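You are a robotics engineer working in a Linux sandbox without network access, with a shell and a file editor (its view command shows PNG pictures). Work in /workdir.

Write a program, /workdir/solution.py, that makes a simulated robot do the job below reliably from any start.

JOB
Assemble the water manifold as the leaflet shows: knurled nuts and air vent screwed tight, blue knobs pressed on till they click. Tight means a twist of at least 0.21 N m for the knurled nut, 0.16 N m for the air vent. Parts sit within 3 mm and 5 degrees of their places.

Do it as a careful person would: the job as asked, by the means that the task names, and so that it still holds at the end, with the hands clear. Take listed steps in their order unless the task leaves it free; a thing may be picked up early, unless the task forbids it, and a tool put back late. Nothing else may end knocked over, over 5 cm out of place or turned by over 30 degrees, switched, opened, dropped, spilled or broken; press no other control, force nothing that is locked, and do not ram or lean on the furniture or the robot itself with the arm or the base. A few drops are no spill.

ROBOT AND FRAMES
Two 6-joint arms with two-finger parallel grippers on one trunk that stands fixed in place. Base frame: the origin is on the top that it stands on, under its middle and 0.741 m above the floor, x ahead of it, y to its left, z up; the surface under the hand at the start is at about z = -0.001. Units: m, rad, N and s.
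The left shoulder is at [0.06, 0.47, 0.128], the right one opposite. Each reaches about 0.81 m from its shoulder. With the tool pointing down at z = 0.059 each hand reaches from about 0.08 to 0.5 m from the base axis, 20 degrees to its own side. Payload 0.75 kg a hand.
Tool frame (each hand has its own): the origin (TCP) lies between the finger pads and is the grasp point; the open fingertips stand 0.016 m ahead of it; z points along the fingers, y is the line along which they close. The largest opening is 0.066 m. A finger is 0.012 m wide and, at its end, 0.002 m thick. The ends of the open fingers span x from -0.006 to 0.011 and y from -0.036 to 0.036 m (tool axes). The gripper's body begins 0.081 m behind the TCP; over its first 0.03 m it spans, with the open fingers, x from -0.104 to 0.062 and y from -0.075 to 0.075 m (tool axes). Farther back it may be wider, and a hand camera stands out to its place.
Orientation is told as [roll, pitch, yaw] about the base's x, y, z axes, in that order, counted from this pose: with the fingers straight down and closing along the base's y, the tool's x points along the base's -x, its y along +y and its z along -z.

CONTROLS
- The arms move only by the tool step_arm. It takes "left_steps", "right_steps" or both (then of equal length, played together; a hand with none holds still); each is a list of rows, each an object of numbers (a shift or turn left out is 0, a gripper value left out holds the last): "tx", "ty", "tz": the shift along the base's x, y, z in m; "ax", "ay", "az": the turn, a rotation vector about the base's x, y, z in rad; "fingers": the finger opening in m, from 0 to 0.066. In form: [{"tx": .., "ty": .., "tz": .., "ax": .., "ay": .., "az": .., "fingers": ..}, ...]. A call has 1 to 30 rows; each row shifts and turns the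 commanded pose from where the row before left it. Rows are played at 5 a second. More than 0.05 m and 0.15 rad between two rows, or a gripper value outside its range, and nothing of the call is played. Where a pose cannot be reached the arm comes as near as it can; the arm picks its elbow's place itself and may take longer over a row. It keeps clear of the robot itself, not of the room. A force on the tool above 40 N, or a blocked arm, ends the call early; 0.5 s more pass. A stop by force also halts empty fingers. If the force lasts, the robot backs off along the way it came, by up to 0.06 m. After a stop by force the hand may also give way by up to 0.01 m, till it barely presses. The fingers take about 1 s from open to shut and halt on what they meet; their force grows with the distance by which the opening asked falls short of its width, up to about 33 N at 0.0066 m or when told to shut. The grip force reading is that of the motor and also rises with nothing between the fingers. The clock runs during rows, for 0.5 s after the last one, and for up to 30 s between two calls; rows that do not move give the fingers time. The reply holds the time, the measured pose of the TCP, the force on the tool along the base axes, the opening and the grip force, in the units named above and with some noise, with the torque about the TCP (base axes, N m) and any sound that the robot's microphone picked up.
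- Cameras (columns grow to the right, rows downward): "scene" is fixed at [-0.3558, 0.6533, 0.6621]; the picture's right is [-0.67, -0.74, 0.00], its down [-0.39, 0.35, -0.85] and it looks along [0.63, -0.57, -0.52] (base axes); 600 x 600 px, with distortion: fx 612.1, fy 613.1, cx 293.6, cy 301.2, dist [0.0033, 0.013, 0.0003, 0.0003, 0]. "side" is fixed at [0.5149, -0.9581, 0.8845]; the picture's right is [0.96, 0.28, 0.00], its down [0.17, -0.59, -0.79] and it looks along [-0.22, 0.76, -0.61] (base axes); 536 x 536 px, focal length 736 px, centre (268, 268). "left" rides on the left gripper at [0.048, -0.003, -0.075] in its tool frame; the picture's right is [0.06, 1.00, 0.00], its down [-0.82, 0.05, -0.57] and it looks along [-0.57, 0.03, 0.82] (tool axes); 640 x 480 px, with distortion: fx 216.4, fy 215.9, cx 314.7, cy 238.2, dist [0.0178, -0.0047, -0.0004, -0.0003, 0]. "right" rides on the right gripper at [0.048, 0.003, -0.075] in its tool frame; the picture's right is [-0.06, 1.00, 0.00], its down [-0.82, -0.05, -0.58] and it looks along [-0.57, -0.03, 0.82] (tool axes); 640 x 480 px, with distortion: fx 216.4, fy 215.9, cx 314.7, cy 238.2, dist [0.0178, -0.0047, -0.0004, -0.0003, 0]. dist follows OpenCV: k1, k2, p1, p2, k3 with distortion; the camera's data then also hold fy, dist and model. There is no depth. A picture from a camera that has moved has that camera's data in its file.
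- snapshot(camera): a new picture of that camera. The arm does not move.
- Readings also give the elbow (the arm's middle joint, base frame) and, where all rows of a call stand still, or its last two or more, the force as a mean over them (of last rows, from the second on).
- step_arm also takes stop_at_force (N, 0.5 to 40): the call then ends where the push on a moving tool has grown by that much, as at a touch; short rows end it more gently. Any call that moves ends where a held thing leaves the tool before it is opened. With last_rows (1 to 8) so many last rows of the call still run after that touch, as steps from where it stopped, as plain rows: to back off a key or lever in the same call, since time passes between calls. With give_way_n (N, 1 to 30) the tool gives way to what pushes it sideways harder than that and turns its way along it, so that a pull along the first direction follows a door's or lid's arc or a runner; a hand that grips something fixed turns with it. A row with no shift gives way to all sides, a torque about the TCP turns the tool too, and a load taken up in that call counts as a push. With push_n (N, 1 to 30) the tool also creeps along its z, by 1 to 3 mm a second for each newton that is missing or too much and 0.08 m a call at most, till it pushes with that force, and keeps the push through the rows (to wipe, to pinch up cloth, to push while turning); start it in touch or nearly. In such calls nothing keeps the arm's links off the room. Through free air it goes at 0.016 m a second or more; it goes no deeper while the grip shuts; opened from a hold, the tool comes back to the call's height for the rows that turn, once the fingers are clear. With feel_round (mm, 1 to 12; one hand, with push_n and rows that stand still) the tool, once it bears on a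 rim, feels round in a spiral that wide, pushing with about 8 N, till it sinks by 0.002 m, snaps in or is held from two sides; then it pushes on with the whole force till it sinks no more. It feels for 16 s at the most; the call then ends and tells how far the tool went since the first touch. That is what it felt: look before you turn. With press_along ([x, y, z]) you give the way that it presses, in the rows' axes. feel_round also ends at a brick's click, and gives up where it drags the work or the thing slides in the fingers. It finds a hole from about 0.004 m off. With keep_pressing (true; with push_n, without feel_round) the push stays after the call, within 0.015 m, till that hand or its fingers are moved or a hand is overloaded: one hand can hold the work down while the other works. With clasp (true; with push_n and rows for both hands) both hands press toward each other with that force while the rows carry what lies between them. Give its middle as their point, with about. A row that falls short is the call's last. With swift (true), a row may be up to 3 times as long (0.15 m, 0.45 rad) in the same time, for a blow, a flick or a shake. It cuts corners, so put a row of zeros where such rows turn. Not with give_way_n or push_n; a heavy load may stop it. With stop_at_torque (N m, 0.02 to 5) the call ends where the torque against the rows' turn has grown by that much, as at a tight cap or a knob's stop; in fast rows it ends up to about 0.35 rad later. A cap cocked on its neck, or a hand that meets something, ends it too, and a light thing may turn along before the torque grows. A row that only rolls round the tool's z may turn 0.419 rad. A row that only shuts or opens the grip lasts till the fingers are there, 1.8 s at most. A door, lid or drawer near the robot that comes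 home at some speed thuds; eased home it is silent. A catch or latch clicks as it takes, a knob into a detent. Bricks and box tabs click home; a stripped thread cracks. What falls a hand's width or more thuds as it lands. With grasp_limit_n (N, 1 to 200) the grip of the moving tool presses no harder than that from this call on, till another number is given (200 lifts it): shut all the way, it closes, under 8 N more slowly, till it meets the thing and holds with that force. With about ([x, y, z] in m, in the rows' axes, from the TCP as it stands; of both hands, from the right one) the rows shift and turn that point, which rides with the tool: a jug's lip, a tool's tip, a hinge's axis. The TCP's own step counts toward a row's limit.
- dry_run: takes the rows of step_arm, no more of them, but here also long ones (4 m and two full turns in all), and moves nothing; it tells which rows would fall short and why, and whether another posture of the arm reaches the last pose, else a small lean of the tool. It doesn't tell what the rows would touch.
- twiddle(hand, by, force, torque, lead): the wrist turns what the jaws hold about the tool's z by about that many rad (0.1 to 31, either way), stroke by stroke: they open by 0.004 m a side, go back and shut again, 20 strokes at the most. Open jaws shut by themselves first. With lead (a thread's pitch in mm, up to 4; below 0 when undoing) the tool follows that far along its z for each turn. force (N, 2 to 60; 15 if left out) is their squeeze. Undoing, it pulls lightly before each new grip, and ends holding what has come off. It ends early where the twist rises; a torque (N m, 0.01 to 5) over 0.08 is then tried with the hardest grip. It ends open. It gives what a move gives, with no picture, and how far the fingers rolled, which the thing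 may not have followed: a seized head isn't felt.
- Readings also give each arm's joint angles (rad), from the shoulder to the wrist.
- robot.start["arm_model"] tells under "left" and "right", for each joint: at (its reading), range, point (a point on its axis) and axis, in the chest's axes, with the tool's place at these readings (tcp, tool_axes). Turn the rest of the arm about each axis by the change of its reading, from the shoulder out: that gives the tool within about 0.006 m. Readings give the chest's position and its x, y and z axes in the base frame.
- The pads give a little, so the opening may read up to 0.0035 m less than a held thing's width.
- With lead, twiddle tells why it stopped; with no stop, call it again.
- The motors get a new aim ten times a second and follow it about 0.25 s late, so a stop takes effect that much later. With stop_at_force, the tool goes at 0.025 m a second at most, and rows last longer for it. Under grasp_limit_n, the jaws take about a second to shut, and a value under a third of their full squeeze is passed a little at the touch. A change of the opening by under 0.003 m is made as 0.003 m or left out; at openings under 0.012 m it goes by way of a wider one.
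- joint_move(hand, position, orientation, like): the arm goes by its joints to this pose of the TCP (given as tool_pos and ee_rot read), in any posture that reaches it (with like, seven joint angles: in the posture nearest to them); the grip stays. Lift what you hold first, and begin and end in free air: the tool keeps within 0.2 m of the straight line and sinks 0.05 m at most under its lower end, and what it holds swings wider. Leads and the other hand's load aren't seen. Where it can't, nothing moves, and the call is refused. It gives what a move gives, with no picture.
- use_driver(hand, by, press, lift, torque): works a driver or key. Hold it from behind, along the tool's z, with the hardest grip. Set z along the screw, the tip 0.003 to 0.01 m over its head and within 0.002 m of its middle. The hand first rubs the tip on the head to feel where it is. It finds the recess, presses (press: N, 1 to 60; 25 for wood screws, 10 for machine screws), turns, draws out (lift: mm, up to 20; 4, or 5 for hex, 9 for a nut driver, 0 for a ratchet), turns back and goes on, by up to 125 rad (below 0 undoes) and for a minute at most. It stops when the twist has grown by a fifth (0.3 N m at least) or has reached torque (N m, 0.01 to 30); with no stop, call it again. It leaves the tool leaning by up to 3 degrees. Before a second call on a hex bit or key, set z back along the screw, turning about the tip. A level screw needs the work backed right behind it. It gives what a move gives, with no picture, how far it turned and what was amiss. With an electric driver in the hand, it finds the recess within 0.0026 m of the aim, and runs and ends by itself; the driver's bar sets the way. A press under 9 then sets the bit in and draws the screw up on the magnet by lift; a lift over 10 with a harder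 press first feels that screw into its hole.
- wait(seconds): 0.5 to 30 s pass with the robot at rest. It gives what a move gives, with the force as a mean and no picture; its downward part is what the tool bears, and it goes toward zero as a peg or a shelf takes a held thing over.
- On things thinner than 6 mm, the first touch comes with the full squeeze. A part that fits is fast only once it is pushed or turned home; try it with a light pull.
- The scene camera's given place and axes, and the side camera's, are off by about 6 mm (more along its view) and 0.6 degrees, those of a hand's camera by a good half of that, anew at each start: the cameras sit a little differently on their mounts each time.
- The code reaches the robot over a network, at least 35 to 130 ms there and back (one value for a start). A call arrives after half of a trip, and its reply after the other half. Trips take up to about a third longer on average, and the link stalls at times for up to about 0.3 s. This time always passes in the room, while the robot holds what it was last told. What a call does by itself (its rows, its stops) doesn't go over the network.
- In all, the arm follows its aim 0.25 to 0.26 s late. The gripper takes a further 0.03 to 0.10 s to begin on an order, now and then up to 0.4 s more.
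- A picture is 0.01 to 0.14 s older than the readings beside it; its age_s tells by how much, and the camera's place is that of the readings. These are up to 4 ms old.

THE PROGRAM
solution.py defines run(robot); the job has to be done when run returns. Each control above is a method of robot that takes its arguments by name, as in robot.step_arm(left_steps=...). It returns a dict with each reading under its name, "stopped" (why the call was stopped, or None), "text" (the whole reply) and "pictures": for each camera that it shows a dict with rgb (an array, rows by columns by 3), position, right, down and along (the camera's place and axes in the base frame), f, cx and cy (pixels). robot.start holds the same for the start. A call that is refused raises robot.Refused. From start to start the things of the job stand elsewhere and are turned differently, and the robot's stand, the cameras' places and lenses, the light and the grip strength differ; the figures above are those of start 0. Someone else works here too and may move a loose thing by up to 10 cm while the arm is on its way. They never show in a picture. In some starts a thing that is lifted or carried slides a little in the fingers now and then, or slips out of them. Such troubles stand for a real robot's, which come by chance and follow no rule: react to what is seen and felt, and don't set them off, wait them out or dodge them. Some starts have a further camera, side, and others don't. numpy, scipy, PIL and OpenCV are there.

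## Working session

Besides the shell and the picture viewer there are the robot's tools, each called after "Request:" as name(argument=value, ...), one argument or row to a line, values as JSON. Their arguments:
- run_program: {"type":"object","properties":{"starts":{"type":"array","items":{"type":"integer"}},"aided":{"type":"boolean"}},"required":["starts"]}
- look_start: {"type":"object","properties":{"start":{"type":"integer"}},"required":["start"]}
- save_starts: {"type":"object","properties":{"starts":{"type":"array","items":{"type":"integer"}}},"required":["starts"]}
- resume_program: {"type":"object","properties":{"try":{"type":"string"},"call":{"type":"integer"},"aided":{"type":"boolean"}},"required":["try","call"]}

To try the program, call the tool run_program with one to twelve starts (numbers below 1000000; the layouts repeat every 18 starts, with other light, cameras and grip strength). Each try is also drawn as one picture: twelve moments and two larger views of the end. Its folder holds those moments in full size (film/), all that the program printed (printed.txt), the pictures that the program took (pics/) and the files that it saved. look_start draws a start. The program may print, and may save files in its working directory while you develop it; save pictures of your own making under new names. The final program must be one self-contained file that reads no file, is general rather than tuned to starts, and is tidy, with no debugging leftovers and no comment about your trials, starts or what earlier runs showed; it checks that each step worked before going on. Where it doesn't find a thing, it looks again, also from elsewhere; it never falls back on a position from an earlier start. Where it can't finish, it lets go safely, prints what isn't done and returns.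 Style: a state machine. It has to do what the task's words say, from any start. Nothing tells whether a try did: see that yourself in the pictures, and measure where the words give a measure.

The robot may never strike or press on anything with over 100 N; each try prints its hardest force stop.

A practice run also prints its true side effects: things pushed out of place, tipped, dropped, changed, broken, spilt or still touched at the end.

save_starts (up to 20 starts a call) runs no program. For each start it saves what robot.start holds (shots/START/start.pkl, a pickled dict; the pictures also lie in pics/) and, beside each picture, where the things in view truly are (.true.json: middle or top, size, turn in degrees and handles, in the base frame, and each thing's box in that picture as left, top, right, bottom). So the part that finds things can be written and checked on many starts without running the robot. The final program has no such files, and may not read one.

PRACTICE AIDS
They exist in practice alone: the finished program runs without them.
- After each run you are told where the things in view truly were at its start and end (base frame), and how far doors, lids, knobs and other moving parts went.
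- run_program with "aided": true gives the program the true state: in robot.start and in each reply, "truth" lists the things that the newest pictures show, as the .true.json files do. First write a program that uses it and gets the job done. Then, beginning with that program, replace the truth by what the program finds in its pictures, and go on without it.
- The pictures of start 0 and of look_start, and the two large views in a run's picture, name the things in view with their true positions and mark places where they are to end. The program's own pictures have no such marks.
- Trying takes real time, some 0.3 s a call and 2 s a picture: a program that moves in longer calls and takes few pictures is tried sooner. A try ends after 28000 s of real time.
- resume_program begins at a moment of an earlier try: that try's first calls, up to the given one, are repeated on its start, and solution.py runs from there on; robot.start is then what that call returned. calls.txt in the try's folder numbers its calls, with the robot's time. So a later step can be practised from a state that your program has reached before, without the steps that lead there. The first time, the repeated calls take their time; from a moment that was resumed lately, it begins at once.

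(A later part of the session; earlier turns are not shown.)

```bash
cd /workdir && cat src/a_geometry.py src/b_things.py src/c_vision.py
```

```text
import cv2
import numpy as np
from scipy.spatial.transform import Rotation

MM = 1e-3
DEG = np.pi / 180
EX, EY, EZ = np.eye(3)


# ---------------------------------------------------------------- poses

def unit(v):
    v = np.asarray(v, float)
    return v / np.maximum(np.linalg.norm(v, axis=-1, keepdims=True), 1e-12)


def length(v):
    return float(np.linalg.norm(v))


def turn(rotvec):
    return Rotation.from_rotvec(rotvec).as_matrix()


def turn_of(matrix):
    return Rotation.from_matrix(matrix).as_rotvec()


def swing(a, b):
    """The shortest rotation that takes direction a to direction b."""
    axis = np.cross(a, b)
    return turn(unit(axis) * np.arctan2(length(axis), np.dot(a, b)))


def angle(a, b):
    return float(np.arctan2(length(np.cross(a, b)), np.dot(a, b)))


def wrap(a):
    return (a + np.pi) % (2 * np.pi) - np.pi


def frame(rotation=np.eye(3), origin=(0, 0, 0)):
    pose = np.eye(4)
    pose[:3, :3], pose[:3, 3] = rotation, origin
    return pose


def inverse(pose):
    return frame(pose[:3, :3].T, -pose[:3, :3].T @ pose[:3, 3])


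def carry(pose, points):
    return np.asarray(points) @ pose[:3, :3].T + pose[:3, 3]


def shifted(pose, shift):
    return frame(pose[:3, :3], pose[:3, 3] + shift)


def nudged(pose, step):
    """The pose shifted by step[:3] and turned about its own origin by step[3:]."""
    return frame(turn(step[3:]) @ pose[:3, :3], pose[:3, 3] + step[:3])


def gap(start, end):
    """The step that nudges one pose onto another."""
    return np.r_[end[:3, 3] - start[:3, 3], turn_of(end[:3, :3] @ start[:3, :3].T)]


# ---------------------------------------------------------------- shapes

class Shape:
    """Edges (lines, circles, outlines of cylinders) and the cylinders that can hide them."""

    def __init__(self):
        self.lines, self.circles, self.walls, self.solids = [], [], [], []

    def line(self, a, b, facing=(0, 0, 0), weight=1.0):
        self.lines.append((np.array(a, float), np.array(b, float), np.array(facing, float), weight))

    def circle(self, centre, axis, radius, weight=1.0):
        self.circles.append((np.array(centre, float), np.array(axis, float), radius, weight))

    def cylinder(self, a, b, radius, rims=(1.0, 1.0), wall=1.0):
        a, b = np.array(a, float), np.array(b, float)
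        self.solids.append((a, b, radius))
        if wall:
            self.walls.append((a, b, radius, wall))
        for end, weight in zip((a, b), rims):
            if weight:
                self.circle(end, unit(b - a), radius, weight)

    def solids_at(self, pose):
        return [(carry(pose, a), carry(pose, b), r) for a, b, r in self.solids]

    def edges(self, eye, pitch, others=()):
        """Points, tangents and weights of the edges seen from the eye, about pitch rad apart."""
        segments = [(a, b, w) for a, b, facing, w in self.lines if np.dot(eye - a, facing) >= 0]
        for a, b, radius, w in self.walls:
            axis = unit(b - a)
            out = eye - a - axis * np.dot(eye - a, axis)
            if length(out) > 1.02 * radius:
                c = radius / length(out)
                for sign in (-1, 1):
                    offset = radius * (c * unit(out) + sign * np.sqrt(1 - c * c) * np.cross(axis, unit(out)))
                    segments.append((a + offset, b + offset, w))
        points, tangents, weights = [], [], []
        for a, b, w in segments:
            n = max(1, round(angle(a - eye, b - eye) / pitch))
            points.append(a + np.outer((np.arange(n) + 0.5) / n, b - a))
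            tangents.append(np.tile(unit(b - a), (n, 1)))
            weights.append(np.full(n, w))
        for centre, axis, radius, w in self.circles:
            n = int(np.clip(2 * np.pi * radius / length(centre - eye) / pitch, 8, 160))
            t = np.arange(n) * 2 * np.pi / n
            spokes = np.c_[np.cos(t), np.sin(t)] @ swing(EZ, axis)[:, :2].T
            points.append(centre + radius * spokes)
            tangents.append(np.cross(axis, spokes))
            weights.append(np.full(n, w))
        points, tangents, weights = map(np.concatenate, (points, tangents, weights))
        seen = ~hidden(points, eye, self.solids, -0.15 * MM) & ~hidden(points, eye, others, 1.5 * MM)
        return points[seen], tangents[seen], weights[seen]


def hidden(points, eye, solids, margin):
    """Which points lie in or behind one of the cylinders, each grown by the margin."""
    if not len(solids):
        return np.zeros(len(points), bool)
    a, b, radius = (np.array(column) for column in zip(*solids))
    axis, height = unit(b - a), np.linalg.norm(b - a, axis=1)
    start, ray = eye - a, points - eye
    start_along, ray_along = (start * axis).sum(1), ray @ axis.T + 1e-12
    qa = np.maximum((ray * ray).sum(1)[:, None] - ray_along ** 2, 1e-14)
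    qb = ray @ start.T - ray_along * start_along
    qc = (start * start).sum(1) - start_along ** 2 - (radius + margin) ** 2
    root = np.sqrt(np.maximum(qb * qb - qa * qc, 0))
    ends = (-margin - start_along) / ray_along, (height + margin - start_along) / ray_along
    enter = np.maximum(np.maximum((-qb - root) / qa, np.minimum(*ends)), 0)
    leave = np.minimum(np.minimum((-qb + root) / qa, np.maximum(*ends)), 1)
    return (enter < leave).any(1)
from a_geometry import *


# ---------------------------------------------------------------- what the things look like
# Board frame: origin in the middle of the board's top, x away from the robot, y to its left.

BOARD_HALF = np.array([150, 290]) * MM
TABLE_Z = -8 * MM
BAR_X, BAR_Z, PORT_Z = -70 * MM, 30 * MM, 64 * MM
VALVE_PORTS = [np.array([BAR_X, y * MM, PORT_Z]) for y in (100, 40, -20, -80)]
VENT_PORT = np.array([BAR_X, -136 * MM, PORT_Z])
HOLDERS = np.array([(-99, 196, 0), (-41, 196, 0), (-99, 254, 0), (-41, 254, 0), (80, -240, 0)]) * MM


def mm(*values):
    return np.array(values, float) * MM


def bench_shape():
    """The board with the bare manifold bar."""
    shape = Shape()
    corners = [mm(-150, -290, 0), mm(150, -290, 0), mm(150, 290, 0), mm(-150, 290, 0)]
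    for a, b in zip(corners, corners[1:] + corners[:1]):
        for k in range(4):
            shape.line(a + (b - a) * k / 4 - mm(0, 0, 1.4), a + (b - a) * (k + 1) / 4 - mm(0, 0, 1.4))
    shape.cylinder(mm(-70, -152.2, 30), mm(-70, 122, 30), 18.15 * MM, rims=(1, 0))
    shape.cylinder(mm(-70, 122, 30), mm(-70, 138, 30), 22 * MM, rims=(0, 0), wall=0)
    shape.cylinder(mm(-70, 138, 30), mm(-70, 152.8, 30), 12.8 * MM, rims=(0, 1))
    for port in VALVE_PORTS + [VENT_PORT]:
        shape.cylinder(port - mm(0, 0, 14), port, 11 * MM, rims=(0, 1), wall=0)
        shape.circle(port, EZ, 8.6 * MM)
    for port in VALVE_PORTS:
        y = port[1] / MM
        shape.cylinder(mm(-87, y, 26.8), mm(-109.6, y, 26.8), 9.7 * MM, rims=(0, 0.5), wall=0.5)
        label = [mm(-87.25, y - 13.2, 39.5), mm(-87.25, y + 13.2, 39.5),
                 mm(-82.3, y + 13.2, 44.8), mm(-82.3, y - 13.2, 44.8)]
        for a, b in zip(label, label[1:] + label[:1]):
            shape.line(a, b, facing=(-1, 0, 0.7))
    for y in (-108, 70):
        for side in (-1, 1):
            shape.line(mm(-116, y + side * 10.8, 3.6), mm(-85, y + side * 10.8, 3.6))
            shape.line(mm(-55, y + side * 10.8, 3.6), mm(-24, y + side * 10.8, 3.6))
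            shape.line(mm(-70 + side * 49.8, y - 7, 3.6), mm(-70 + side * 49.8, y + 7, 3.6))
            shape.circle(mm(-70, y + side * 5.15, 30), EY, 19.35 * MM)
    return shape


def finger_shape(opening):
    """The straight edges of both fingers in the tool's frame."""
    edges = [((7.65, 0.1, 16.15), (-0.4, 0.15, 16.35)), ((-2.15, 0.35, 14.4), (-25.6, 6.9, -49.8)),
             ((8.5, 3.8, 14.45), (15.35, 19.45, -20.15)), ((9.6, 6.75, -41.35), (6.85, 4.8, -25.75)),
             ((10.85, 7.0, -43.7), (19.15, 7.95, -52.5)), ((11.9, 8.35, -55.2), (-0.85, 8.15, -55.25))]
    shape = Shape()
    for side in (-1, 1):
        for ends in edges:
            shape.line(*[(mm(*end) + EY * opening / 2) * [1, side, 1] for end in ends])
    return shape


def finger_hulls(opening):
    """Corners of convex pieces that cover both fingers, in the tool's frame."""
    wedge = mm((8.7, 0, 16.3), (-1.4, 0, 16.4), (8.5, 2.5, 16), (-26, 7, -50), (-18, 7.5, -60), (15.5, 20, -21),
               (10, 7, -43), (-18, 30, -60))
    root = mm((10, 7, -43), (22, 7, -45), (27, 8, -53), (16, 9, -58), (-18, 8, -60), (-18, 9, -72),
              (17, 45, -30), (27, 45, -50), (-18, 45, -72))
    return [(hull + EY * opening / 2) * [1, side, 1] for hull in (wedge, root) for side in (-1, 1)]


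class Kind:
    """A kind of round part: stacked cylinders (bottom, top, radius, colour) along its own z."""

    def __init__(self, name, count, stack, marks, grip_height, grip_width):
        self.name, self.count = name, count
        self.grip_height, self.grip_width = grip_height * MM, grip_width * MM
        self.height = max(top for _, top, _, _ in stack) * MM
        self.radius = max(radius for _, _, radius, _ in stack) * MM
        self.colours = [colour for *_, colour in stack]
        self.shape = Shape()
        for bottom, top, radius, _ in stack:
            self.shape.cylinder(mm(0, 0, bottom), mm(0, 0, top), radius * MM)
        for height, radius in marks:
            self.shape.circle(mm(0, 0, height), EZ, radius * MM)


BENCH = bench_shape()
INSERT = Kind("valve insert", 4, [(0, 13, 6.8, "brass"), (13, 16, 10.8, "steel"), (16, 32, 6, "steel"),
                                  (32, 46, 3.9, "brass")], [], 19, 12)
NUT = Kind("knurled nut", 4, [(0, 16, 15.5, "brass")], [(16, 6.7)], 5, 31)
VENT = Kind("air vent", 1, [(0, 12, 7, "brass"), (12, 45, 14.7, "steel"), (45, 53, 5, "red")], [], 24, 30)
KNOB = Kind("valve knob", 4, [(0, 16, 18.3, "blue"), (16, 19, 15.5, "blue")], [(19, 9)], 5, 37)
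KINDS = [INSERT, NUT, VENT, KNOB]
from b_things import *


# ---------------------------------------------------------------- pictures

class Picture:
    """One picture with its lens; points are given in the camera's own frame."""

    def __init__(self, data):
        self.rgb = np.asarray(data["rgb"], np.float32) / 255
        self.height, self.width = self.rgb.shape[:2]
        self.focal = np.array([data["f"], data.get("fy", data["f"])], float)
        self.centre = np.array([data["cx"], data["cy"]], float) - 0.4
        self.dist = np.array(data.get("dist", np.zeros(5)), float)
        axes = Rotation.from_matrix(np.c_[data["right"], data["down"], data["along"]]).as_matrix()
        self.told = frame(axes, data["position"])
        self.free = np.ones(self.rgb.shape[:2], np.float32)
        self.smooth = cv2.GaussianBlur(self.rgb, (0, 0), 0.7)
        self.contrast = self.smooth @ np.float32([[0.3, 0.6, 0.1], [0.5, -0.5, 0], [0.45, 0.45, -0.9]]).T

    def project(self, points):
        depth = np.maximum(points[..., 2], 1e-3)
        x, y = points[..., 0] / depth, points[..., 1] / depth
        k1, k2, p1, p2 = self.dist[:4]
        rr = np.minimum(x * x + y * y, 4.5)
        gain = 1 + k1 * rr + k2 * rr * rr + np.clip(2 * p1 * y + 2 * p2 * x, -0.02, 0.02)
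        return np.stack([x * gain + p2 * rr, y * gain + p1 * rr], -1) * self.focal + self.centre

    def rays(self, pixels):
        pixels = np.asarray(pixels, float)
        rays = np.concatenate([(pixels - self.centre) / self.focal, np.ones(pixels.shape[:-1] + (1,))], -1)
        for _ in range(4):
            rays[..., :2] += (pixels - self.project(rays)) / self.focal
        return rays

    @staticmethod
    def sample(image, pixels):
        """The image's values at the pixels, zero outside of it."""
        flat = np.clip(pixels, -9, 9999).astype(np.float32).reshape(-1, 2)
        padded = np.zeros(((len(flat) // 512 + 1) * 512, 2), np.float32)
        padded[:len(flat)] = flat
        values = cv2.remap(image, padded.reshape(-1, 512, 2), None, cv2.INTER_LINEAR)
        return values.reshape((-1,) + image.shape[2:])[:len(flat)].reshape(pixels.shape[:-1] + image.shape[2:])

    def colours(self):
        """Maps from 0 to 1 of how brassy, blue, red, light and grey each pixel is."""
        rgb = cv2.GaussianBlur(self.rgb, (0, 0), 1.0)
        few = rgb[::4, ::4].reshape(-1, 3)
        pale = few.min(1)
        rgb = rgb / np.median(few[pale >= np.percentile(pale, 90)], axis=0)
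        r, g, b = cv2.split(rgb)
        top, low = rgb.max(2) + 0.06, rgb.min(2)
        plain = 1 - ramp(1 - (low + 0.06) / top, 0.25, 0.4)
        return {"brass": ramp((np.minimum(r, 1.5 * g) - b) / top, 0.15, 0.35) * ramp((g - b) / top, 0.04, 0.14),
                "blue": ramp((b - r) / top, 0.25, 0.4) * ramp((b - g) / top, 0.06, 0.16),
                "red": ramp((r - g) / top, 0.2, 0.35) * (1 - ramp((g - b) / top, 0.06, 0.16)),
                "light": plain * ramp(g, 0.62, 0.8),
                "grey": plain * ramp(g, 0.12, 0.22) * (1 - ramp(g, 0.62, 0.8))}

    def steps_across(self, pixels, normals, reach, keep=3):
        """Offsets and strengths of the strongest colour steps along each normal."""
        offsets = np.arange(-reach - 1.5, reach + 1.6, 0.5)
        line = pixels[:, None] + offsets[:, None] * normals[:, None]
        along = (normals[:, ::-1] * [1, -1])[:, None]
        profile = sum(self.sample(self.contrast, line + k * along) for k in (-1, 0, 1)) / 3
        slope = np.linalg.norm(profile[:, 2:] - profile[:, :-2], axis=2)
        before, here, after = slope[:, :-2], slope[:, 1:-1], slope[:, 2:]
        usable = self.sample(self.free, line[:, 2:-2]) > 0.99
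        peaks = np.where((here > before) & (here >= after) & usable, here, 0)
        place = offsets[2:-2] + 0.25 * np.clip((after - before) / np.maximum(2 * here - before - after, 1e-9), -1, 1)
        best = np.argsort(-peaks, axis=1)[:, :keep]
        return np.take_along_axis(place, best, 1), np.take_along_axis(peaks, best, 1)


def ramp(x, low, high):
    return np.clip((x - low) / (high - low), 0, 1)


class Match:
    """The edges of a shape at a pose in the camera's frame, with the picture's steps near them."""

    def __init__(self, picture, shape, pose, reach, others=(), spacing=3.0):
        back = inverse(pose)
        others = [(carry(back, a), carry(back, b), r) for a, b, r in others]
        local, tangents, weights = shape.edges(back[:3, 3], spacing / picture.focal[0], others)
        points = carry(pose, local)
        pixels = picture.project(points)
        usable = (picture.sample(picture.free, pixels) > 0.99) & (points[:, 2] > 0.01)
        usable &= (pixels > 3).all(1) & (pixels < [picture.width - 4, picture.height - 4]).all(1)
        self.local, self.points = local[usable], points[usable]
        self.pixels, self.weights = pixels[usable], weights[usable]
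        slopes = np.stack([picture.project(self.points + 1e-6 * e) - self.pixels for e in np.eye(3)], -1) * 1e6
        way = unit(np.einsum("nij,nj->ni", slopes, tangents[usable] @ pose[:3, :3].T))
        self.normals = way[:, ::-1] * [1, -1]
        self.pull = np.einsum("ni,nij->nj", self.normals, slopes)
        self.offsets, strength = picture.steps_across(self.pixels, self.normals, reach)
        self.belief = ramp(strength, 0.012, 0.07)

    def rates(self, pivot):
        """Pixels that each edge moves for a shift, and for a turn about the pivot."""
        return np.c_[self.pull, np.cross(self.points - pivot, self.pull)]

    def nearest(self, moved, blur):
        """The likeliest step for each edge after it moved, and how well it agrees."""
        fit = self.belief * np.exp(-0.5 * ((self.offsets - moved[:, None]) / blur) ** 2)
        rows, best = np.arange(len(fit)), fit.argmax(1)
        return self.offsets[rows, best], fit[rows, best]


class Fit:
    """Fits a shape's pose in the camera's frame to a picture's edges.

    The guess is believed with the given information matrix, which counts shifts and turns about the
    pivot in the camera's axes.
    """

    def __init__(self, picture, shape, guess, information, pivot, others=(), start=None,
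                 reaches=(8, 4, 2), spacing=3.0):
        base = frame(origin=pivot)
        relative = inverse(base) @ guess
        step = np.zeros(6) if start is None else gap(base, start @ inverse(relative))
        self.score, self.count, self.evidence = 0.0, 0, np.zeros((6, 6))
        for reach in reaches:
            self.match = match = Match(picture, shape, nudged(base, step) @ relative, reach, others, spacing)
            if len(match.pixels) < 8:
                self.score = 0.0
                break
            rates, change = match.rates(pivot + step[:3]), np.zeros(6)
            for blur in np.geomspace(0.6 * reach, max(0.2 * reach, 0.55), 6):
                offsets, agree = match.nearest(rates @ change, blur)
                weighted = rates.T * (agree * match.weights / max(blur, 1.0) ** 2)
                self.evidence = weighted @ rates
                change = np.linalg.solve(self.evidence + information, weighted @ offsets - information @ step)
            step = step + change
            agree = match.nearest(rates @ change, 0.8)[1] * match.weights
            self.score, self.count = agree.sum() / match.weights.sum(), agree.sum()
        self.step, self.pose = step, nudged(base, step) @ relative


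def bench_cues(colours, eye):
    """Points of the board's frame, each set with a map of how well a pixel suits it."""
    bar = [mm(-70 + x, y, 33) for y in range(-148, 150, 8) for x in (-8, 8)]
    bar += [port - mm(30, 0, 36) for port in VALVE_PORTS] * 4
    flat = mm(*[(x, y, 0) for x in np.linspace(-170, 170, 26) for y in np.linspace(-310, 310, 47)])
    flat = flat[~hidden(flat, eye, BENCH.solids, 2 * MM)]
    beyond = (abs(flat[:, :2]) - BOARD_HALF).max(1)
    telling = (beyond > -25 * MM) | hidden(flat, eye, BENCH.solids, 20 * MM)
    return [(np.array(bar), 6 * colours["brass"] - 4.8),
            (flat[(beyond < 0) & telling], colours["grey"] - colours["light"] - colours["brass"] - 0.6),
            (flat[beyond > 0], colours["light"] - colours["grey"] - 0.6)]


def search_bench(picture, guess, spread, pivot, random):
    """The board's rough pose in the camera's frame, by colours, from a guess with that covariance."""
    cues = bench_cues(picture.colours(), inverse(guess)[:3, 3])
    middle, scatter, information = np.zeros(6), spread, np.linalg.inv(spread)
    for blur in (8, 6, 5, 4, 3, 2, 2):
        steps = random.multivariate_normal(middle, scatter, 400)
        score = -0.5 * (steps @ information * steps).sum(1)
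        for points, suits in cues:
            moved = (carry(guess, points) - pivot) @ turn(steps[:, 3:]).transpose(0, 2, 1) + pivot + steps[:, None, :3]
            score += picture.sample(cv2.GaussianBlur(suits * picture.free, (0, 0), blur), picture.project(moved)).sum(1)
        best = steps[np.argsort(-score)[:40]]
        scatter, middle = (best - middle).T @ (best - middle) / len(best), best.mean(0)
    return nudged(frame(origin=pivot), middle) @ frame(origin=-pivot) @ guess


def spread_of(shift, tilt):
    """Covariance of a pose with these standard deviations (one value or three each)."""
    return np.diag(np.r_[np.broadcast_to(shift, 3), np.broadcast_to(tilt, 3)] ** 2)
```

```bash
cd /workdir && cat src/e_arm.py devhooks.py build.py exp/m1.py
```

```text
from c_vision import *


# ---------------------------------------------------------------- arms

TOOL_DOWN = np.diag([-1.0, 1.0, -1.0])
TIP = 16 * MM
WIDE_OPEN = 66 * MM
JOINTS = [0, 1, 3, 4, 5, 6]
ROW_KEYS = ("tx", "ty", "tz", "ax", "ay", "az")


class Trouble(Exception):
    """A step did not work out."""


class Linkage:
    """Forward and inverse kinematics of one arm in the base frame."""

    def __init__(self, model, chest):
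        self.at = np.array(model["at"])[JOINTS]
        self.limits = np.array(model["range"])[JOINTS]
        self.axes = unit(np.array(model["axis"])[JOINTS])
        self.points = np.array(model["point"])[JOINTS] + chest
        self.tool = frame(Rotation.from_matrix(np.array(model["tool_axes"]).T).as_matrix(), model["tcp"] + chest)

    def forward(self, q):
        """The tool's pose, its Jacobian and the places of the joints."""
        pose, axes, points = np.eye(4), [], []
        for rotation, axis, point in zip(turn(self.axes * (q - self.at)[:, None]), self.axes, self.points):
            axes.append(pose[:3, :3] @ axis)
            points.append(carry(pose, point))
            pose = pose @ frame(rotation, point - rotation @ point)
        pose = pose @ self.tool
        return pose, np.c_[np.cross(axes, pose[:3, 3] - points), axes].T, np.array(points)

    def pose(self, q):
        return self.forward(q)[0]

    def solve(self, goal, q):
        """Joint angles near q that put the tool at the goal, or None."""
        for _ in range(30):
            pose, jacobian, _ = self.forward(q)
            error = gap(pose, goal)
            if length(error) < 2e-6:
                return q
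            step = np.linalg.solve(jacobian.T @ jacobian + 1e-6 * np.eye(6), jacobian.T @ error)
            q = q + step * min(1, 0.5 / abs(step).max())
        return None


class Arm:
    """One arm. Its poses are true poses in the board's frame.

    The hand camera's pictures of the bar teach it the joints' zero errors, the camera's seat and the
    board's place, and its commands lead the joints by the play that their friction takes up.
    """

    PIVOT = np.array([0, 0, 0.1])

    def __init__(self, link, side, board):
        start = link.robot.start
        self.link, self.side = link, side
        self.linkage = Linkage(start["arm_model"][side], np.array(start["chest position"]))
        self.q, self.lead = self.linkage.at, np.zeros(6)
        self.read()
        self.first_mount = inverse(self.linkage.pose(self.q)) @ Picture(start["pictures"][side]).told
        self.first_board = board
        self.errors = np.zeros(18)
        self.doubt = np.diag(np.r_[[0.8 * DEG] * 3, [2 * DEG] * 3, [4 * MM] * 3, [0.3 * DEG] * 3,
                                   [8 * MM] * 3, [0.05 * DEG] * 2, 1 * DEG] ** 2)
        self.random = np.random.default_rng(0)

    def read(self):
        reply = self.link.reply
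        told = frame(Rotation.from_euler("xyz", reply[self.side + "_ee_rot"]).as_matrix() @ TOOL_DOWN,
                     reply[self.side + "_tool_pos"])
        q = np.array(reply[self.side + "_joint angles"])[JOINTS]
        pose, jacobian, _ = self.linkage.forward(q)
        weighted = jacobian.T * np.r_[[0.1 * MM] * 3, [0.5e-3] * 3] ** -2
        self.q = q + np.linalg.solve(weighted @ jacobian + np.eye(6) / 1e-3 ** 2, weighted @ gap(pose, told))
        self.opening = reply[self.side + "_width"]

    def frames(self, errors):
        """The tool in the base frame, the camera in the tool's frame and the board in the base frame."""
        return (self.linkage.pose(self.q + errors[:6]), self.first_mount @ nudged(np.eye(4), errors[6:12]),
                nudged(self.first_board, errors[12:]))

    @property
    def pose(self):
        return self.pose_at(self.q)

    @property
    def mount(self):
        return self.frames(self.errors)[1]

    @property
    def board(self):
        return nudged(self.first_board, self.errors[12:])

    def pose_at(self, q):
        return inverse(self.board) @ self.linkage.pose(q + self.errors[:6])

    def joints_for(self, goal, near):
        q = self.linkage.solve(self.board @ goal, near + self.errors[:6])
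        return None if q is None else q - self.errors[:6]

    # ---- seeing

    def board_in_camera(self, errors):
        tool, mount, board = self.frames(errors)
        return inverse(tool @ mount) @ board

    def tool_in_camera(self, errors):
        return inverse(self.frames(errors)[1])

    def expect(self, seen, noise):
        """What the camera should see, how that follows the errors, and its covariance."""
        guess, base = seen(self.errors), frame(origin=self.PIVOT)
        rates = np.array([gap(base, seen(self.errors + 1e-5 * e) @ inverse(guess) @ base) for e in np.eye(18)]).T * 1e5
        return guess, rates, rates @ self.doubt @ rates.T + noise

    def learn(self, fit, rates, spread):
        gain = self.doubt @ rates.T @ np.linalg.inv(spread)
        left = np.linalg.inv(np.linalg.inv(spread) + fit.evidence)
        self.errors = self.errors + gain @ fit.step
        self.doubt = self.doubt - gain @ (spread - left) @ gain.T

    def see_fingers(self, picture):
        """Finds the camera's seat from the fingers' outline."""
        guess, rates, spread = self.expect(self.tool_in_camera, spread_of(0.25 * MM, 0.1 * DEG))
        starts = [guess] + [shifted(guess, sign * 4 * MM * e) for e in np.eye(3) for sign in (-1, 1)]
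        fit = max((Fit(picture, finger_shape(self.opening), guess, np.linalg.inv(spread), self.PIVOT, start=start,
                       reaches=(16, 10, 6, 3, 2)) for start in starts), key=lambda f: f.count)
        if fit.score > 0.6:
            self.learn(fit, rates, spread)
        return fit.score > 0.6

    def see_bench(self, picture, others=(), touching=False):
        """Gives the picture its true pose; tells whether the board and the bar confirmed it."""
        cover = np.zeros(picture.free.shape, np.uint8)
        for hull in finger_hulls(self.opening):
            pixels = picture.project(carry(inverse(self.mount), hull))
            cv2.fillConvexPoly(cover, cv2.convexHull(np.round(pixels).astype(np.int32)), 1)
        picture.free = 1 - cv2.dilate(cover, np.ones((7, 7))).astype(np.float32)
        noise = spread_of(1.5 * MM, 0.5 * DEG) if touching else spread_of(0.5 * MM, 0.12 * DEG)
        guess, rates, spread = self.expect(self.board_in_camera, noise)
        if np.trace(spread[:3, :3]) > (5 * MM) ** 2:
            starts = [search_bench(picture, guess, 2 * spread, self.PIVOT, self.random) for _ in range(3)]
        else:
            starts = [guess]
        fit = max((Fit(picture, BENCH, guess, np.linalg.inv(spread), self.PIVOT,
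                       [(carry(start, a), carry(start, b), r) for a, b, r in others], start, reaches=(7, 4, 2))
                   for start in starts), key=lambda f: f.count)
        sure = fit.score > 0.55 and fit.count > 100
        if sure and not touching:
            self.learn(fit, rates, spread)
        picture.pose = fit.pose if fit.score > 0.45 else guess
        picture.tool = inverse(self.mount @ picture.pose)
        picture.fits = [fit]  # DEV
        log("  see", self.side, "score %.2f n %d" % (fit.score, fit.count), "step", fmt(fit.step))  # DEV
        return sure

    def look(self, others=(), touching=False):
        picture = self.link.picture(self.side)
        self.read()
        self.see_bench(picture, others, touching)
        return picture

    # ---- moving

    def play(self, q):
        """How far each joint's command has to lead before the joint follows."""
        points = self.linkage.forward(q)[2]
        stretch = length((points[4] - points[1])[:2])
        return np.array([2, 6 + 20 * stretch, 4.5, 2, 3.5, 2]) * 1e-3

    def follow(self, path, still=1, **options):
        """Plays a list of joint angles."""
        before, previous, lead = self.q, self.q, self.lead
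        aim, rows = self.linkage.pose(self.q + lead), []
        for q in path:
            way = np.sign(q - previous) * (abs(q - previous) > 0.4e-3)
            lead = np.where(way != 0, way * np.maximum(self.play(q), way * lead), lead)
            step = gap(aim, self.linkage.pose(q + lead))
            pieces = int(max(length(step[:3]) / 0.049, length(step[3:]) / 0.149)) + 1
            rows += [dict(zip(ROW_KEYS, (step / pieces).tolist()))] * pieces
            aim, previous = nudged(aim, step), np.where(way != 0, q, previous)
        rows += [{}] * still
        for first in range(0, len(rows), 30):
            reply = self.link.call("step_arm", **{self.side + "_steps": rows[first:first + 30]}, **options)
            if reply["stopped"] or "out of reach" in reply["text"]:
                self.read()
                self.lead = np.zeros(6)
                raise Trouble(f"the {self.side} arm did not get through ({reply['stopped'] or 'out of reach'})")
        self.read()
        bound = self.play(self.q) * np.where(abs(self.q - before) > 1.2e-3, 1, 2.5)
        self.lead = np.clip(path[-1] + lead - self.q, -bound, bound)

    def line(self, q, goal, pace):
        """Joint angles along the straight way from q to the goal, easing in and out."""
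        start = self.pose_at(q)
        step = gap(start, goal)
        count = int(1.5 * max(length(step[:3]) / pace, length(step[3:]) / 0.14)) + 1
        path = []
        for t in np.arange(1, count + 1) / count:
            q = self.joints_for(nudged(start, step * t * t * (3 - 2 * t)), q)
            if q is None:
                raise Trouble(f"the {self.side} arm cannot reach there")
            path.append(q)
        return path

    def glide(self, goal, pace=25 * MM):
        self.follow(self.line(self.q, goal, pace))

    def settle(self, goal, side=0.6 * MM, height=1.0 * MM, tries=8):
        """Corrects till the fingertips are that near the goal's."""
        for _ in range(tries):
            error = gap(self.pose @ frame(origin=TIP * EZ), goal @ frame(origin=TIP * EZ))
            log("    settle", fmt(error), (self.lead / MM).round())  # DEV
            if length(error[:2]) < side and abs(error[2]) < height and length(error[3:]) < 1 * DEG:
                return True
            self.glide(goal)
        return False

    def grip(self, opening, **options):
        self.link.call("step_arm", **{self.side + "_steps": [{"fingers": float(opening)}]}, **options)
        self.read()


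class Link:
    """The way to the robot; keeps its latest readings."""

    def __init__(self, robot):
        self.robot, self.reply = robot, robot.start

    def call(self, name, **arguments):
        try:
            self.reply = getattr(self.robot, name)(**arguments)
        except self.robot.Refused as refusal:
            raise Trouble(f"{name} was refused: {refusal}") from refusal
        return self.reply

    def picture(self, camera):
        return Picture(self.robot.snapshot(camera=camera)["pictures"][camera])
import pickle as _pickle, time as _time, os as _os
np.set_printoptions(precision=4,suppress=True,linewidth=170)
LOGF=None; RB=None; QUIET=False
class Logged:
    def __init__(s,robot):
        s._r=robot; s.start=robot.start; s.Refused=robot.Refused; s._f=open('log.pkl','wb'); s._n=0; s.last=robot.start; s.truth=robot.start.get('truth')
        s._put('start',{},robot.start)
    def _put(s,name,kw,r):
        d={k:v for k,v in r.items() if k!='pictures'}
        d['pictures']={c:{k:v for k,v in p.items() if k!='rgb'} for c,p in r.get('pictures',{}).items()}
        _pickle.dump((s._n,name,kw,d),s._f); s._f.flush()
    def note(s,tag,data):
        _pickle.dump((s._n,'note',tag,data),s._f); s._f.flush()
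    def __getattr__(s,name):
        def call(**kw):
            s._n+=1
            r=getattr(s._r,name)(**kw); s._put(name,kw,r); s.truth=r.get('truth')
            if 'left_tool_pos' in r: s.last=r
            ex={k:v for k,v in r.items() if not k.startswith(('left_','right_','chest')) and 'joints allow' not in k and k not in('text','truth','pictures','time','taken') and v is not None}
            if ex: log('   >',name,str(ex)[:300])
            return r
        return call
def log(*a):
    if LOGF: print(RB._n,*a,file=LOGF)
    elif not QUIET: print(*a)
def note(tag,data):
    if RB: RB.note(tag,data)
def fmt(v):
    v=np.asarray(v); return '['+' '.join('%.1f'%x for x in v[:3]/MM)+(' | '+' '.join('%.1f'%x for x in v[3:]/DEG) if len(v)>3 else '')+']'
def sketch(pic,fits=None,sc=1,crop=None):
    crop=[0,0,pic.width,pic.height] if crop is None else [max(0,int(v)) for v in crop]
    im=(pic.rgb[crop[1]:crop[3],crop[0]:crop[2],::-1]*255).astype(np.uint8)
    if not im.size: return np.zeros((9,9,3),np.uint8)
    im=cv2.resize(im,None,fx=sc,fy=sc,interpolation=cv2.INTER_CUBIC)
    for f in (getattr(pic,'fits',[]) if fits is None else fits):
        m=getattr(f,'match',f)
        if not len(m.pixels): continue
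        for p,w in zip(m.pixels,m.nearest(np.zeros(len(m.pixels)),0.8)[1]):
            x,y=np.round((p-crop[:2]+.5)*sc-.5).astype(int); cv2.circle(im,(x,y),int(sc>2),(0,255,0) if w>.3 else (0,0,255),-1)
    return im
def keep(pic,tag,crop=(215,95,415,295),sc=2):
    if LOGF:
        _os.makedirs('dbg',exist_ok=True); cv2.imwrite('dbg/%04d_%s.jpg'%(RB._n,tag.replace(' ','_')),sketch(pic,None,sc,crop),[1,92])
def true_parts(truth=None):
    b=[t for t in RB.start['truth'] if t['name']=='water manifold board'][0]
    B=frame(turn(EZ*(b['yaw']+90)*DEG),b['centre'])
    return B,[(t['name'],carry(inverse(B),t['centre']),t.get('tilt'),t.get('yaw')) for t in (truth or RB.truth)]
#!/usr/bin/env python3
"""build.py [final | main.py]: joins src/*.py into solution.py; lines marked '# DEV' are dropped from the final one."""
import sys,glob,re
arg=sys.argv[1] if len(sys.argv)>1 else ''
text=''
for f in sorted(glob.glob('/workdir/src/[a-z]_*.py')):
    s=re.sub(r'^from [a-z]_\w+ import \*\n','',open(f).read(),flags=re.M)
    text+=('\n\n' if text else '')+s.strip('\n')+'\n'
if arg=='final':
    text=''.join(l for l in text.splitlines(True) if not l.rstrip().endswith('# DEV'))
else:
    text+='\n\n'+open('/workdir/devhooks.py').read()
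    if arg: text+='\n\n'+open(arg).read()
    text+='\n\n_run=run\ndef run(robot):\n    global RB,LOGF\n    LOGF=open("dev.txt","w",buffering=1); RB=Logged(robot); _run(RB)\n'
    open('/workdir/sol_dev.py','w').write(text)
open('/workdir/solution.py','w').write(text); compile(text,'solution.py','exec'); print(len(text.splitlines()),'lines')
def down(yaw=0,pitch=0): return turn(EZ*yaw*DEG)@turn(EY*pitch*DEG)@TOOL_DOWN
def setup(robot,sides=('left',)):
    link=Link(robot); B,parts=true_parts(robot.start['truth']); arms={h:Arm(link,h,B) for h in('left','right')}
    for h,sg in (('left',1),('right',-1)): arms[h].glide(frame(down(),[-.03,sg*.3,.2]),.045)
    for h in sides:
        a=arms[h]; sg=1 if h=='left' else -1
        a.see_fingers(link.picture(h))
        for y,z,yaw,p in ((.1,.2,0,15),(.03,.15,-sg*60,0),(.05,.12,sg*10,10)):
            a.glide(frame(down(yaw,p),[-.04,sg*y,z]),.045); a.look()
        if len(sides)>1: a.glide(frame(down(),[-.03,sg*.3,.2]),.045)
    return link,arms,parts
def status(a,tag,name,near,kind=None):
    pic=a.look(touching=True); r=a.link.reply; h=a.side
    c=[p for p in true_parts()[1] if p[0]==name]; c=min(c,key=lambda p:length(p[1]-near)) if c else None
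    log(tag,'tcp',fmt(pic.tool[:3,3]),'w %.1f'%(a.opening/MM),'F',r[h+'_contact_force'],r[h+'_wrist_torque'],r[h+'_gripper_force'],'part',c and (fmt(c[1]),c[2:])); keep(pic,tag); return pic
def pick(a,kind,c,dx=0,**kw):
    g=frame(down(),[c[0]+dx,c[1],kind.grip_height+TIP])
    a.glide(shifted(g,.1*EZ),.045); a.grip(kind.grip_width+.018); a.glide(shifted(g,.05*EZ)); pic=a.look()
    P=frame(origin=[c[0],c[1],0]); R=np.kron(np.eye(2),pic.pose[:3,:3]); inf=R@np.linalg.inv(spread_of(mm(3,3,.2),.2*DEG))@R.T
    f=Fit(pic,kind.shape,pic.pose@P,inf,carry(pic.pose,c),spacing=2); pic.fits.append(f); keep(pic,'above'); P=inverse(pic.pose)@f.pose; log('fit',fmt(P[:3,3]-c),f.score)
    g[:2,3]=P[:2,3]+[dx,0]; a.glide(g,.015); a.settle(g); a.grip(0,**kw); status(a,'grip',kind.name,c); held=inverse(g)@P
    a.glide(shifted(g,.12*EZ)); status(a,'lift',kind.name,a.pose[:3,3]); return held
def align(a,kind,held,target):
    for k in range(3):
        goal=frame(origin=target)@inverse(held)
        if k==0: a.glide(frame(goal[:3,:3],[*goal[:2,3],a.pose[2,3]]),.04)
        a.glide(goal,.015); a.settle(goal); pic=a.look(kind.shape.solids_at(a.pose@held)); M=inverse(a.mount)
        R=np.kron(np.eye(2),M[:3,:3]); inf=R@np.linalg.inv(spread_of(mm(1,.5,.7),2*DEG))@R.T
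        f=Fit(pic,kind.shape,M@held,inf,carry(M@held,kind.grip_height*EZ),spacing=2); pic.fits.append(f); keep(pic,'held')
        log('held',fmt(gap(held,a.mount@f.pose)),'%.2f'%f.score,'off',fmt(gap(frame(origin=target),inverse(pic.pose)@f.pose))); held=a.mount@f.pose
    return held
def run(robot):
    link,arms,parts=setup(robot); a=arms['left']; port=VALVE_PORTS[0]
    def push(n,rows=8,**kw): link.call('step_arm',left_steps=[{}]*rows,push_n=n,**kw); a.read()
    def leave(kind): a.grip(kind.grip_width+.012); status(a,'open',kind.name,port); a.glide(shifted(a.pose,.06*EZ)); status(a,'left',kind.name,port)
    near=lambda kind:min([p[1] for p in parts if p[0]==kind.name and not p[2]],key=lambda c:length(c-[.05,.15,0]))
    held=pick(a,INSERT,near(INSERT),.002); held=align(a,INSERT,held,port+.004*EZ)
    for d in (-2,-7,-13):
        g=frame(origin=port+d*MM*EZ)@inverse(held); a.glide(g,.004); a.settle(g,tries=2); status(a,'in%d'%d,INSERT.name,port)
    push(8); status(a,'push8',INSERT.name,port); leave(INSERT)
    held=pick(a,NUT,near(NUT)); held=align(a,NUT,held,port+.037*EZ)
    for d in (18,8,1,-3):
        g=frame(origin=port+d*MM*EZ)@inverse(held); a.glide(g,.004); a.settle(g,tries=2); status(a,'in%d'%d,NUT.name,port)
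    push(4); status(a,'push4',NUT.name,port)
    for k in range(5):
        r=link.call('twiddle',hand='left',by=10,lead=1.5,torque=0.3); a.read(); status(a,'twid',NUT.name,port)
        if r['stopped']: break
    leave(NUT)
    held=pick(a,KNOB,near(KNOB)); held=align(a,KNOB,held,port+.037*EZ)
    for d in (31,27,23):
        g=frame(origin=port+d*MM*EZ)@inverse(held); a.glide(g,.004); a.settle(g,tries=2); status(a,'in%d'%d,KNOB.name,port)
    for n in (6,14,22): push(n); status(a,'push%d'%n,KNOB.name,port)
    leave(KNOB)
```

View /workdir/v/a.png

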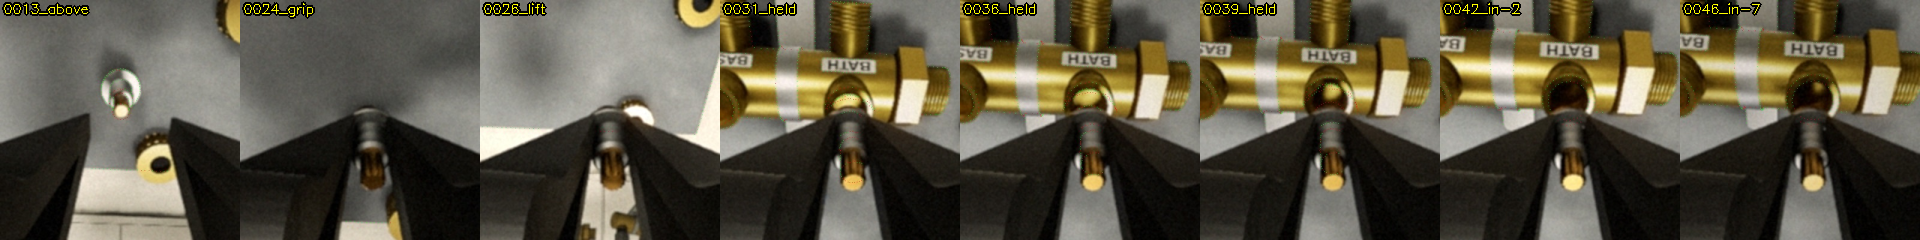

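```bash
cd /workdir && ls runs/007_start0 runs/007_start0/dbg runs/007_start0/pics && cat runs/007_start0/dev.txt | grep -v settle | cut -c1-220 && python3 mont.py v/a.png 4 2 crop=120,100,300,340 runs/007_start0/dbg/0013* runs/007_start0/dbg/0026* runs/007_start0/dbg/0031* runs/007_start0/dbg/0039*; cat ana.py mont.py; cat exp/ba.py
```

```text
runs/007_start0:
calls.txt
dbg
dev.txt
film
film.png
log.pkl
pics
printed.txt
solution.py

runs/007_start0/dbg:
0013_above.jpg
0024_grip.jpg
0026_lift.jpg
0031_held.jpg
0036_held.jpg
0039_held.jpg
0042_in-2.jpg
0046_in-7.jpg

runs/007_start0/pics:
000_left.json
000_left.png
000_right.json
000_right.png
000_scene.json
000_scene.png
000_side.json
000_side.png
003_left.json
003_left.png
006_left.json
006_left.png
008_left.json
008_left.png
011_left.json
011_left.png
015_left.json
015_left.png
029_left.json
029_left.png
031_left.json
031_left.png
037_left.json
037_left.png
043_left.json
043_left.png
046_left.json
046_left.png
049_left.json
049_left.png
054_left.json
054_left.png
5   see left score 0.75 n 548 step [-1.0 -1.5 2.3 | -0.4 -0.9 1.5]
7   see left score 0.79 n 458 step [1.2 -0.7 0.8 | 0.3 0.0 0.1]
9   see left score 0.71 n 636 step [-0.1 0.6 -0.2 | -0.0 0.0 -0.1]
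13   see left score 0.82 n 69 step [-0.9 2.2 0.9 | -0.1 -0.0 -0.2]
13 fit [-0.9 0.0 -23.0] 0.6498798443729589
24   see left score 0.84 n 50 step [-0.8 2.4 0.3 | -0.3 0.0 -0.0]
24 grip tcp [83.6 197.4 33.5] w 11.5 F [1.1, 0.7, 4.2] [0.06, 0.14, 0.06] 33.2 part ('[84.8 197.7 23.0]', (0, -142.0))
26   see left score 0.94 n 96 step [-1.2 1.0 0.6 | -0.1 -0.2 -0.2]
26 lift tcp [87.1 194.0 150.7] w 11.5 F [-1.1, 0.1, -5.5] [-0.11, -0.06, -0.01] 33.2 part ('[87.9 194.9 139.0]', (1, -142.0))
31   see left score 0.69 n 447 step [0.7 0.4 0.4 | -0.1 0.0 -0.1]
31 held [1.4 -0.1 0.1 | 0.2 1.2 -0.0] 0.43 off [-2.4 -0.4 -0.9 | -0.1 1.6 -0.4]
36   see left score 0.66 n 418 step [0.5 0.3 0.2 | -0.0 0.1 -0.1]
36 held [1.9 -0.3 0.3 | 0.1 -0.9 -0.0] 0.42 off [-2.6 -0.7 -0.2 | -0.1 -1.0 -0.1]
39   see left score 0.66 n 413 step [0.4 0.4 0.3 | 0.0 0.0 -0.0]
39 held [2.3 0.2 -0.2 | -0.2 2.7 0.0] 0.34 off [-2.6 -0.4 0.2 | 0.3 2.7 -0.2]
42   see left score 0.68 n 425 step [0.2 0.1 -0.1 | -0.0 0.1 -0.0]
42 in-2 tcp [-64.4 100.3 97.5] w 11.5 F [4.2, -9.4, -1.1] [-0.14, 0.05, -0.01] 32.8 part ('[-63.4 100.8 88.0]', (3, -142.0))
46   see left score 0.65 n 408 step [0.3 0.1 0.2 | 0.0 0.1 0.0]
46 in-7 tcp [-63.9 98.9 96.8] w 11.2 F [0.7, 0.0, 12.7] [-0.21, -0.08, 0.0] 32.9 part ('[-62.3 98.9 87.0]', (3, -142.0))
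48    > step_arm {'stopped': 'stopped in row 2 (left hand): the force on the tool passed its limit at 49 N (the readings are from after the stop); the commanded pose is now the measured one', 'stops so far': '1, the hard
import pickle,glob,os,cv2,numpy as np
from scipy.spatial.transform import Rotation as Rot
np.set_printoptions(precision=4,suppress=True,linewidth=170)
def readlog(d):
    out=[]
    with open(d+'/log.pkl','rb') as f:
        while True:
            try: out.append(pickle.load(f))
            except Exception: break
    return out
def shots(d):
    """list of dict(n, cam, pic(with file), state)"""
    L=readlog(d); files=sorted([f for f in glob.glob(d+'/pics/*.png') if not os.path.basename(f).startswith('000_')],key=lambda f:int(os.path.basename(f).split('_')[0]))
    out=[];state=None;k=0
    for n,name,kw,r in L:
        if name=='note': continue
        if 'left_tool_pos' in r: state=r
        if name=='snapshot':
            if k>=len(files): break
            assert files[k].endswith(kw['camera']+'.png'),(files[k],kw)
            out.append(dict(n=n,cam=kw['camera'],pic=dict(r['pictures'][kw['camera']]),file=files[k],state=state,truth=r.get('truth'))); k+=1
    return L[0][3],out
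def load(s):
    p=dict(s['pic']); p['rgb']=cv2.imread(s['file'])[:,:,::-1].copy(); return p
def T4(R,p):
    T=np.eye(4);T[:3,:3]=R;T[:3,3]=p;return T
def board_true(truth):
    b=[t for t in truth if t['name']=='water manifold board'][0]
    return T4(Rot.from_euler('z',b['yaw']+90,degrees=True).as_matrix(),b['centre'])
def camT(p): return T4(Rot.from_matrix(np.c_[p['right'],p['down'],p['along']]).as_matrix(),p['position'])
def proj(p,T,P):
    X=(P-T[:3,3])@T[:3,:3]; x=X[...,0]/X[...,2]; y=X[...,1]/X[...,2]; k1,k2,p1,p2,k3=p.get('dist',[0]*5); r=x*x+y*y; g=1+k1*r+k2*r*r
    return np.stack([p['f']*(x*g+2*p1*x*y+p2*(r+2*x*x))+p['cx'],p.get('fy',p['f'])*(y*g+p1*(r+2*y*y)+2*p2*x*y)+p['cy']],-1)
def ortho(p,T,z,xr,yr,res,grid=0.01):
    X,Y=np.meshgrid(np.arange(*xr,res),np.arange(*yr,res),indexing='ij')
    uv=proj(p,T,np.stack([X,Y,X*0+z],-1)).astype(np.float32)
    im=cv2.remap(p['rgb'][:,:,::-1].copy(),uv[...,0],uv[...,1],cv2.INTER_CUBIC)
    for y in np.arange(np.ceil(yr[0]/grid),yr[1]/grid):
        c=int(round((y*grid-yr[0])/res))
        for x in np.arange(np.ceil(xr[0]/grid),xr[1]/grid):
            r=int(round((x*grid-xr[0])/res)); cv2.circle(im,(c,r),1,(0,0,255),-1)
            if y==np.ceil(yr[0]/grid) and x%2==0: cv2.putText(im,'%d'%round(x*grid*1000),(c,r),0,0.4,(0,0,255))
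        if y%2==0: cv2.putText(im,'%d'%round(y*grid*1000),(c-10,12),0,0.4,(0,0,255))
    return im
#!/usr/bin/env python3
"""mont.py out cols scale [crop=x0,y0,x1,y1] files...  -> labelled montage"""
import sys,cv2,numpy as np,os
def montage(ims,cols,labels=None):
    h=max(i.shape[0] for i in ims); w=max(i.shape[1] for i in ims)
    rows=(len(ims)+cols-1)//cols
    out=np.zeros((rows*h,cols*w,3),np.uint8)
    for k,i in enumerate(ims):
        y,x=k//cols*h,k%cols*w
        out[y:y+i.shape[0],x:x+i.shape[1]]=i
        if labels:
            cv2.putText(out,labels[k],(x+3,y+13),0,0.45,(0,0,0),3); cv2.putText(out,labels[k],(x+3,y+13),0,0.45,(0,255,255),1)
    return out
if __name__=='__main__':
    out,cols,sc=sys.argv[1],int(sys.argv[2]),float(sys.argv[3]); fs=sys.argv[4:]; crop=None
    if fs[0].startswith('crop='): crop=list(map(int,fs[0][5:].split(','))); fs=fs[1:]
    ims=[]
    for f in fs:
        i=cv2.imread(f)
        if crop: i=i[crop[1]:crop[3],crop[0]:crop[2]]
        ims.append(cv2.resize(i,None,fx=sc,fy=sc,interpolation=cv2.INTER_CUBIC if sc>1 else cv2.INTER_AREA))
    cv2.imwrite(out,montage(ims,cols,[os.path.basename(f)[:-4] for f in fs]))
from bm import *
from scipy.spatial import cKDTree
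import a_geometry
def param_rates(build,G,keys,m,pose,pic,spacing=3.0,cache={}):
    eye=inverse(pose)[:3,3]; J=np.zeros((len(m.local),len(keys))); old=a_geometry.hidden
    a_geometry.hidden=lambda p,*a:np.zeros(len(p),bool)
    P0=build(G).edges(eye,spacing/pic.focal[0])[0]; idx=cKDTree(P0).query(m.local)[1]
    for j,k in enumerate(keys):
        key=(tuple(G.items()),k)
        if key not in cache: cache[key]=build(dict(G,**{k:G[k]+1e-4}))
        P=cache[key].edges(eye,spacing/pic.focal[0])[0]
        if len(P)==len(P0): J[:,j]=(((P-P0)[idx]@pose[:3,:3].T)*m.pull).sum(1)*1e4
    a_geometry.hidden=old
    return J
```

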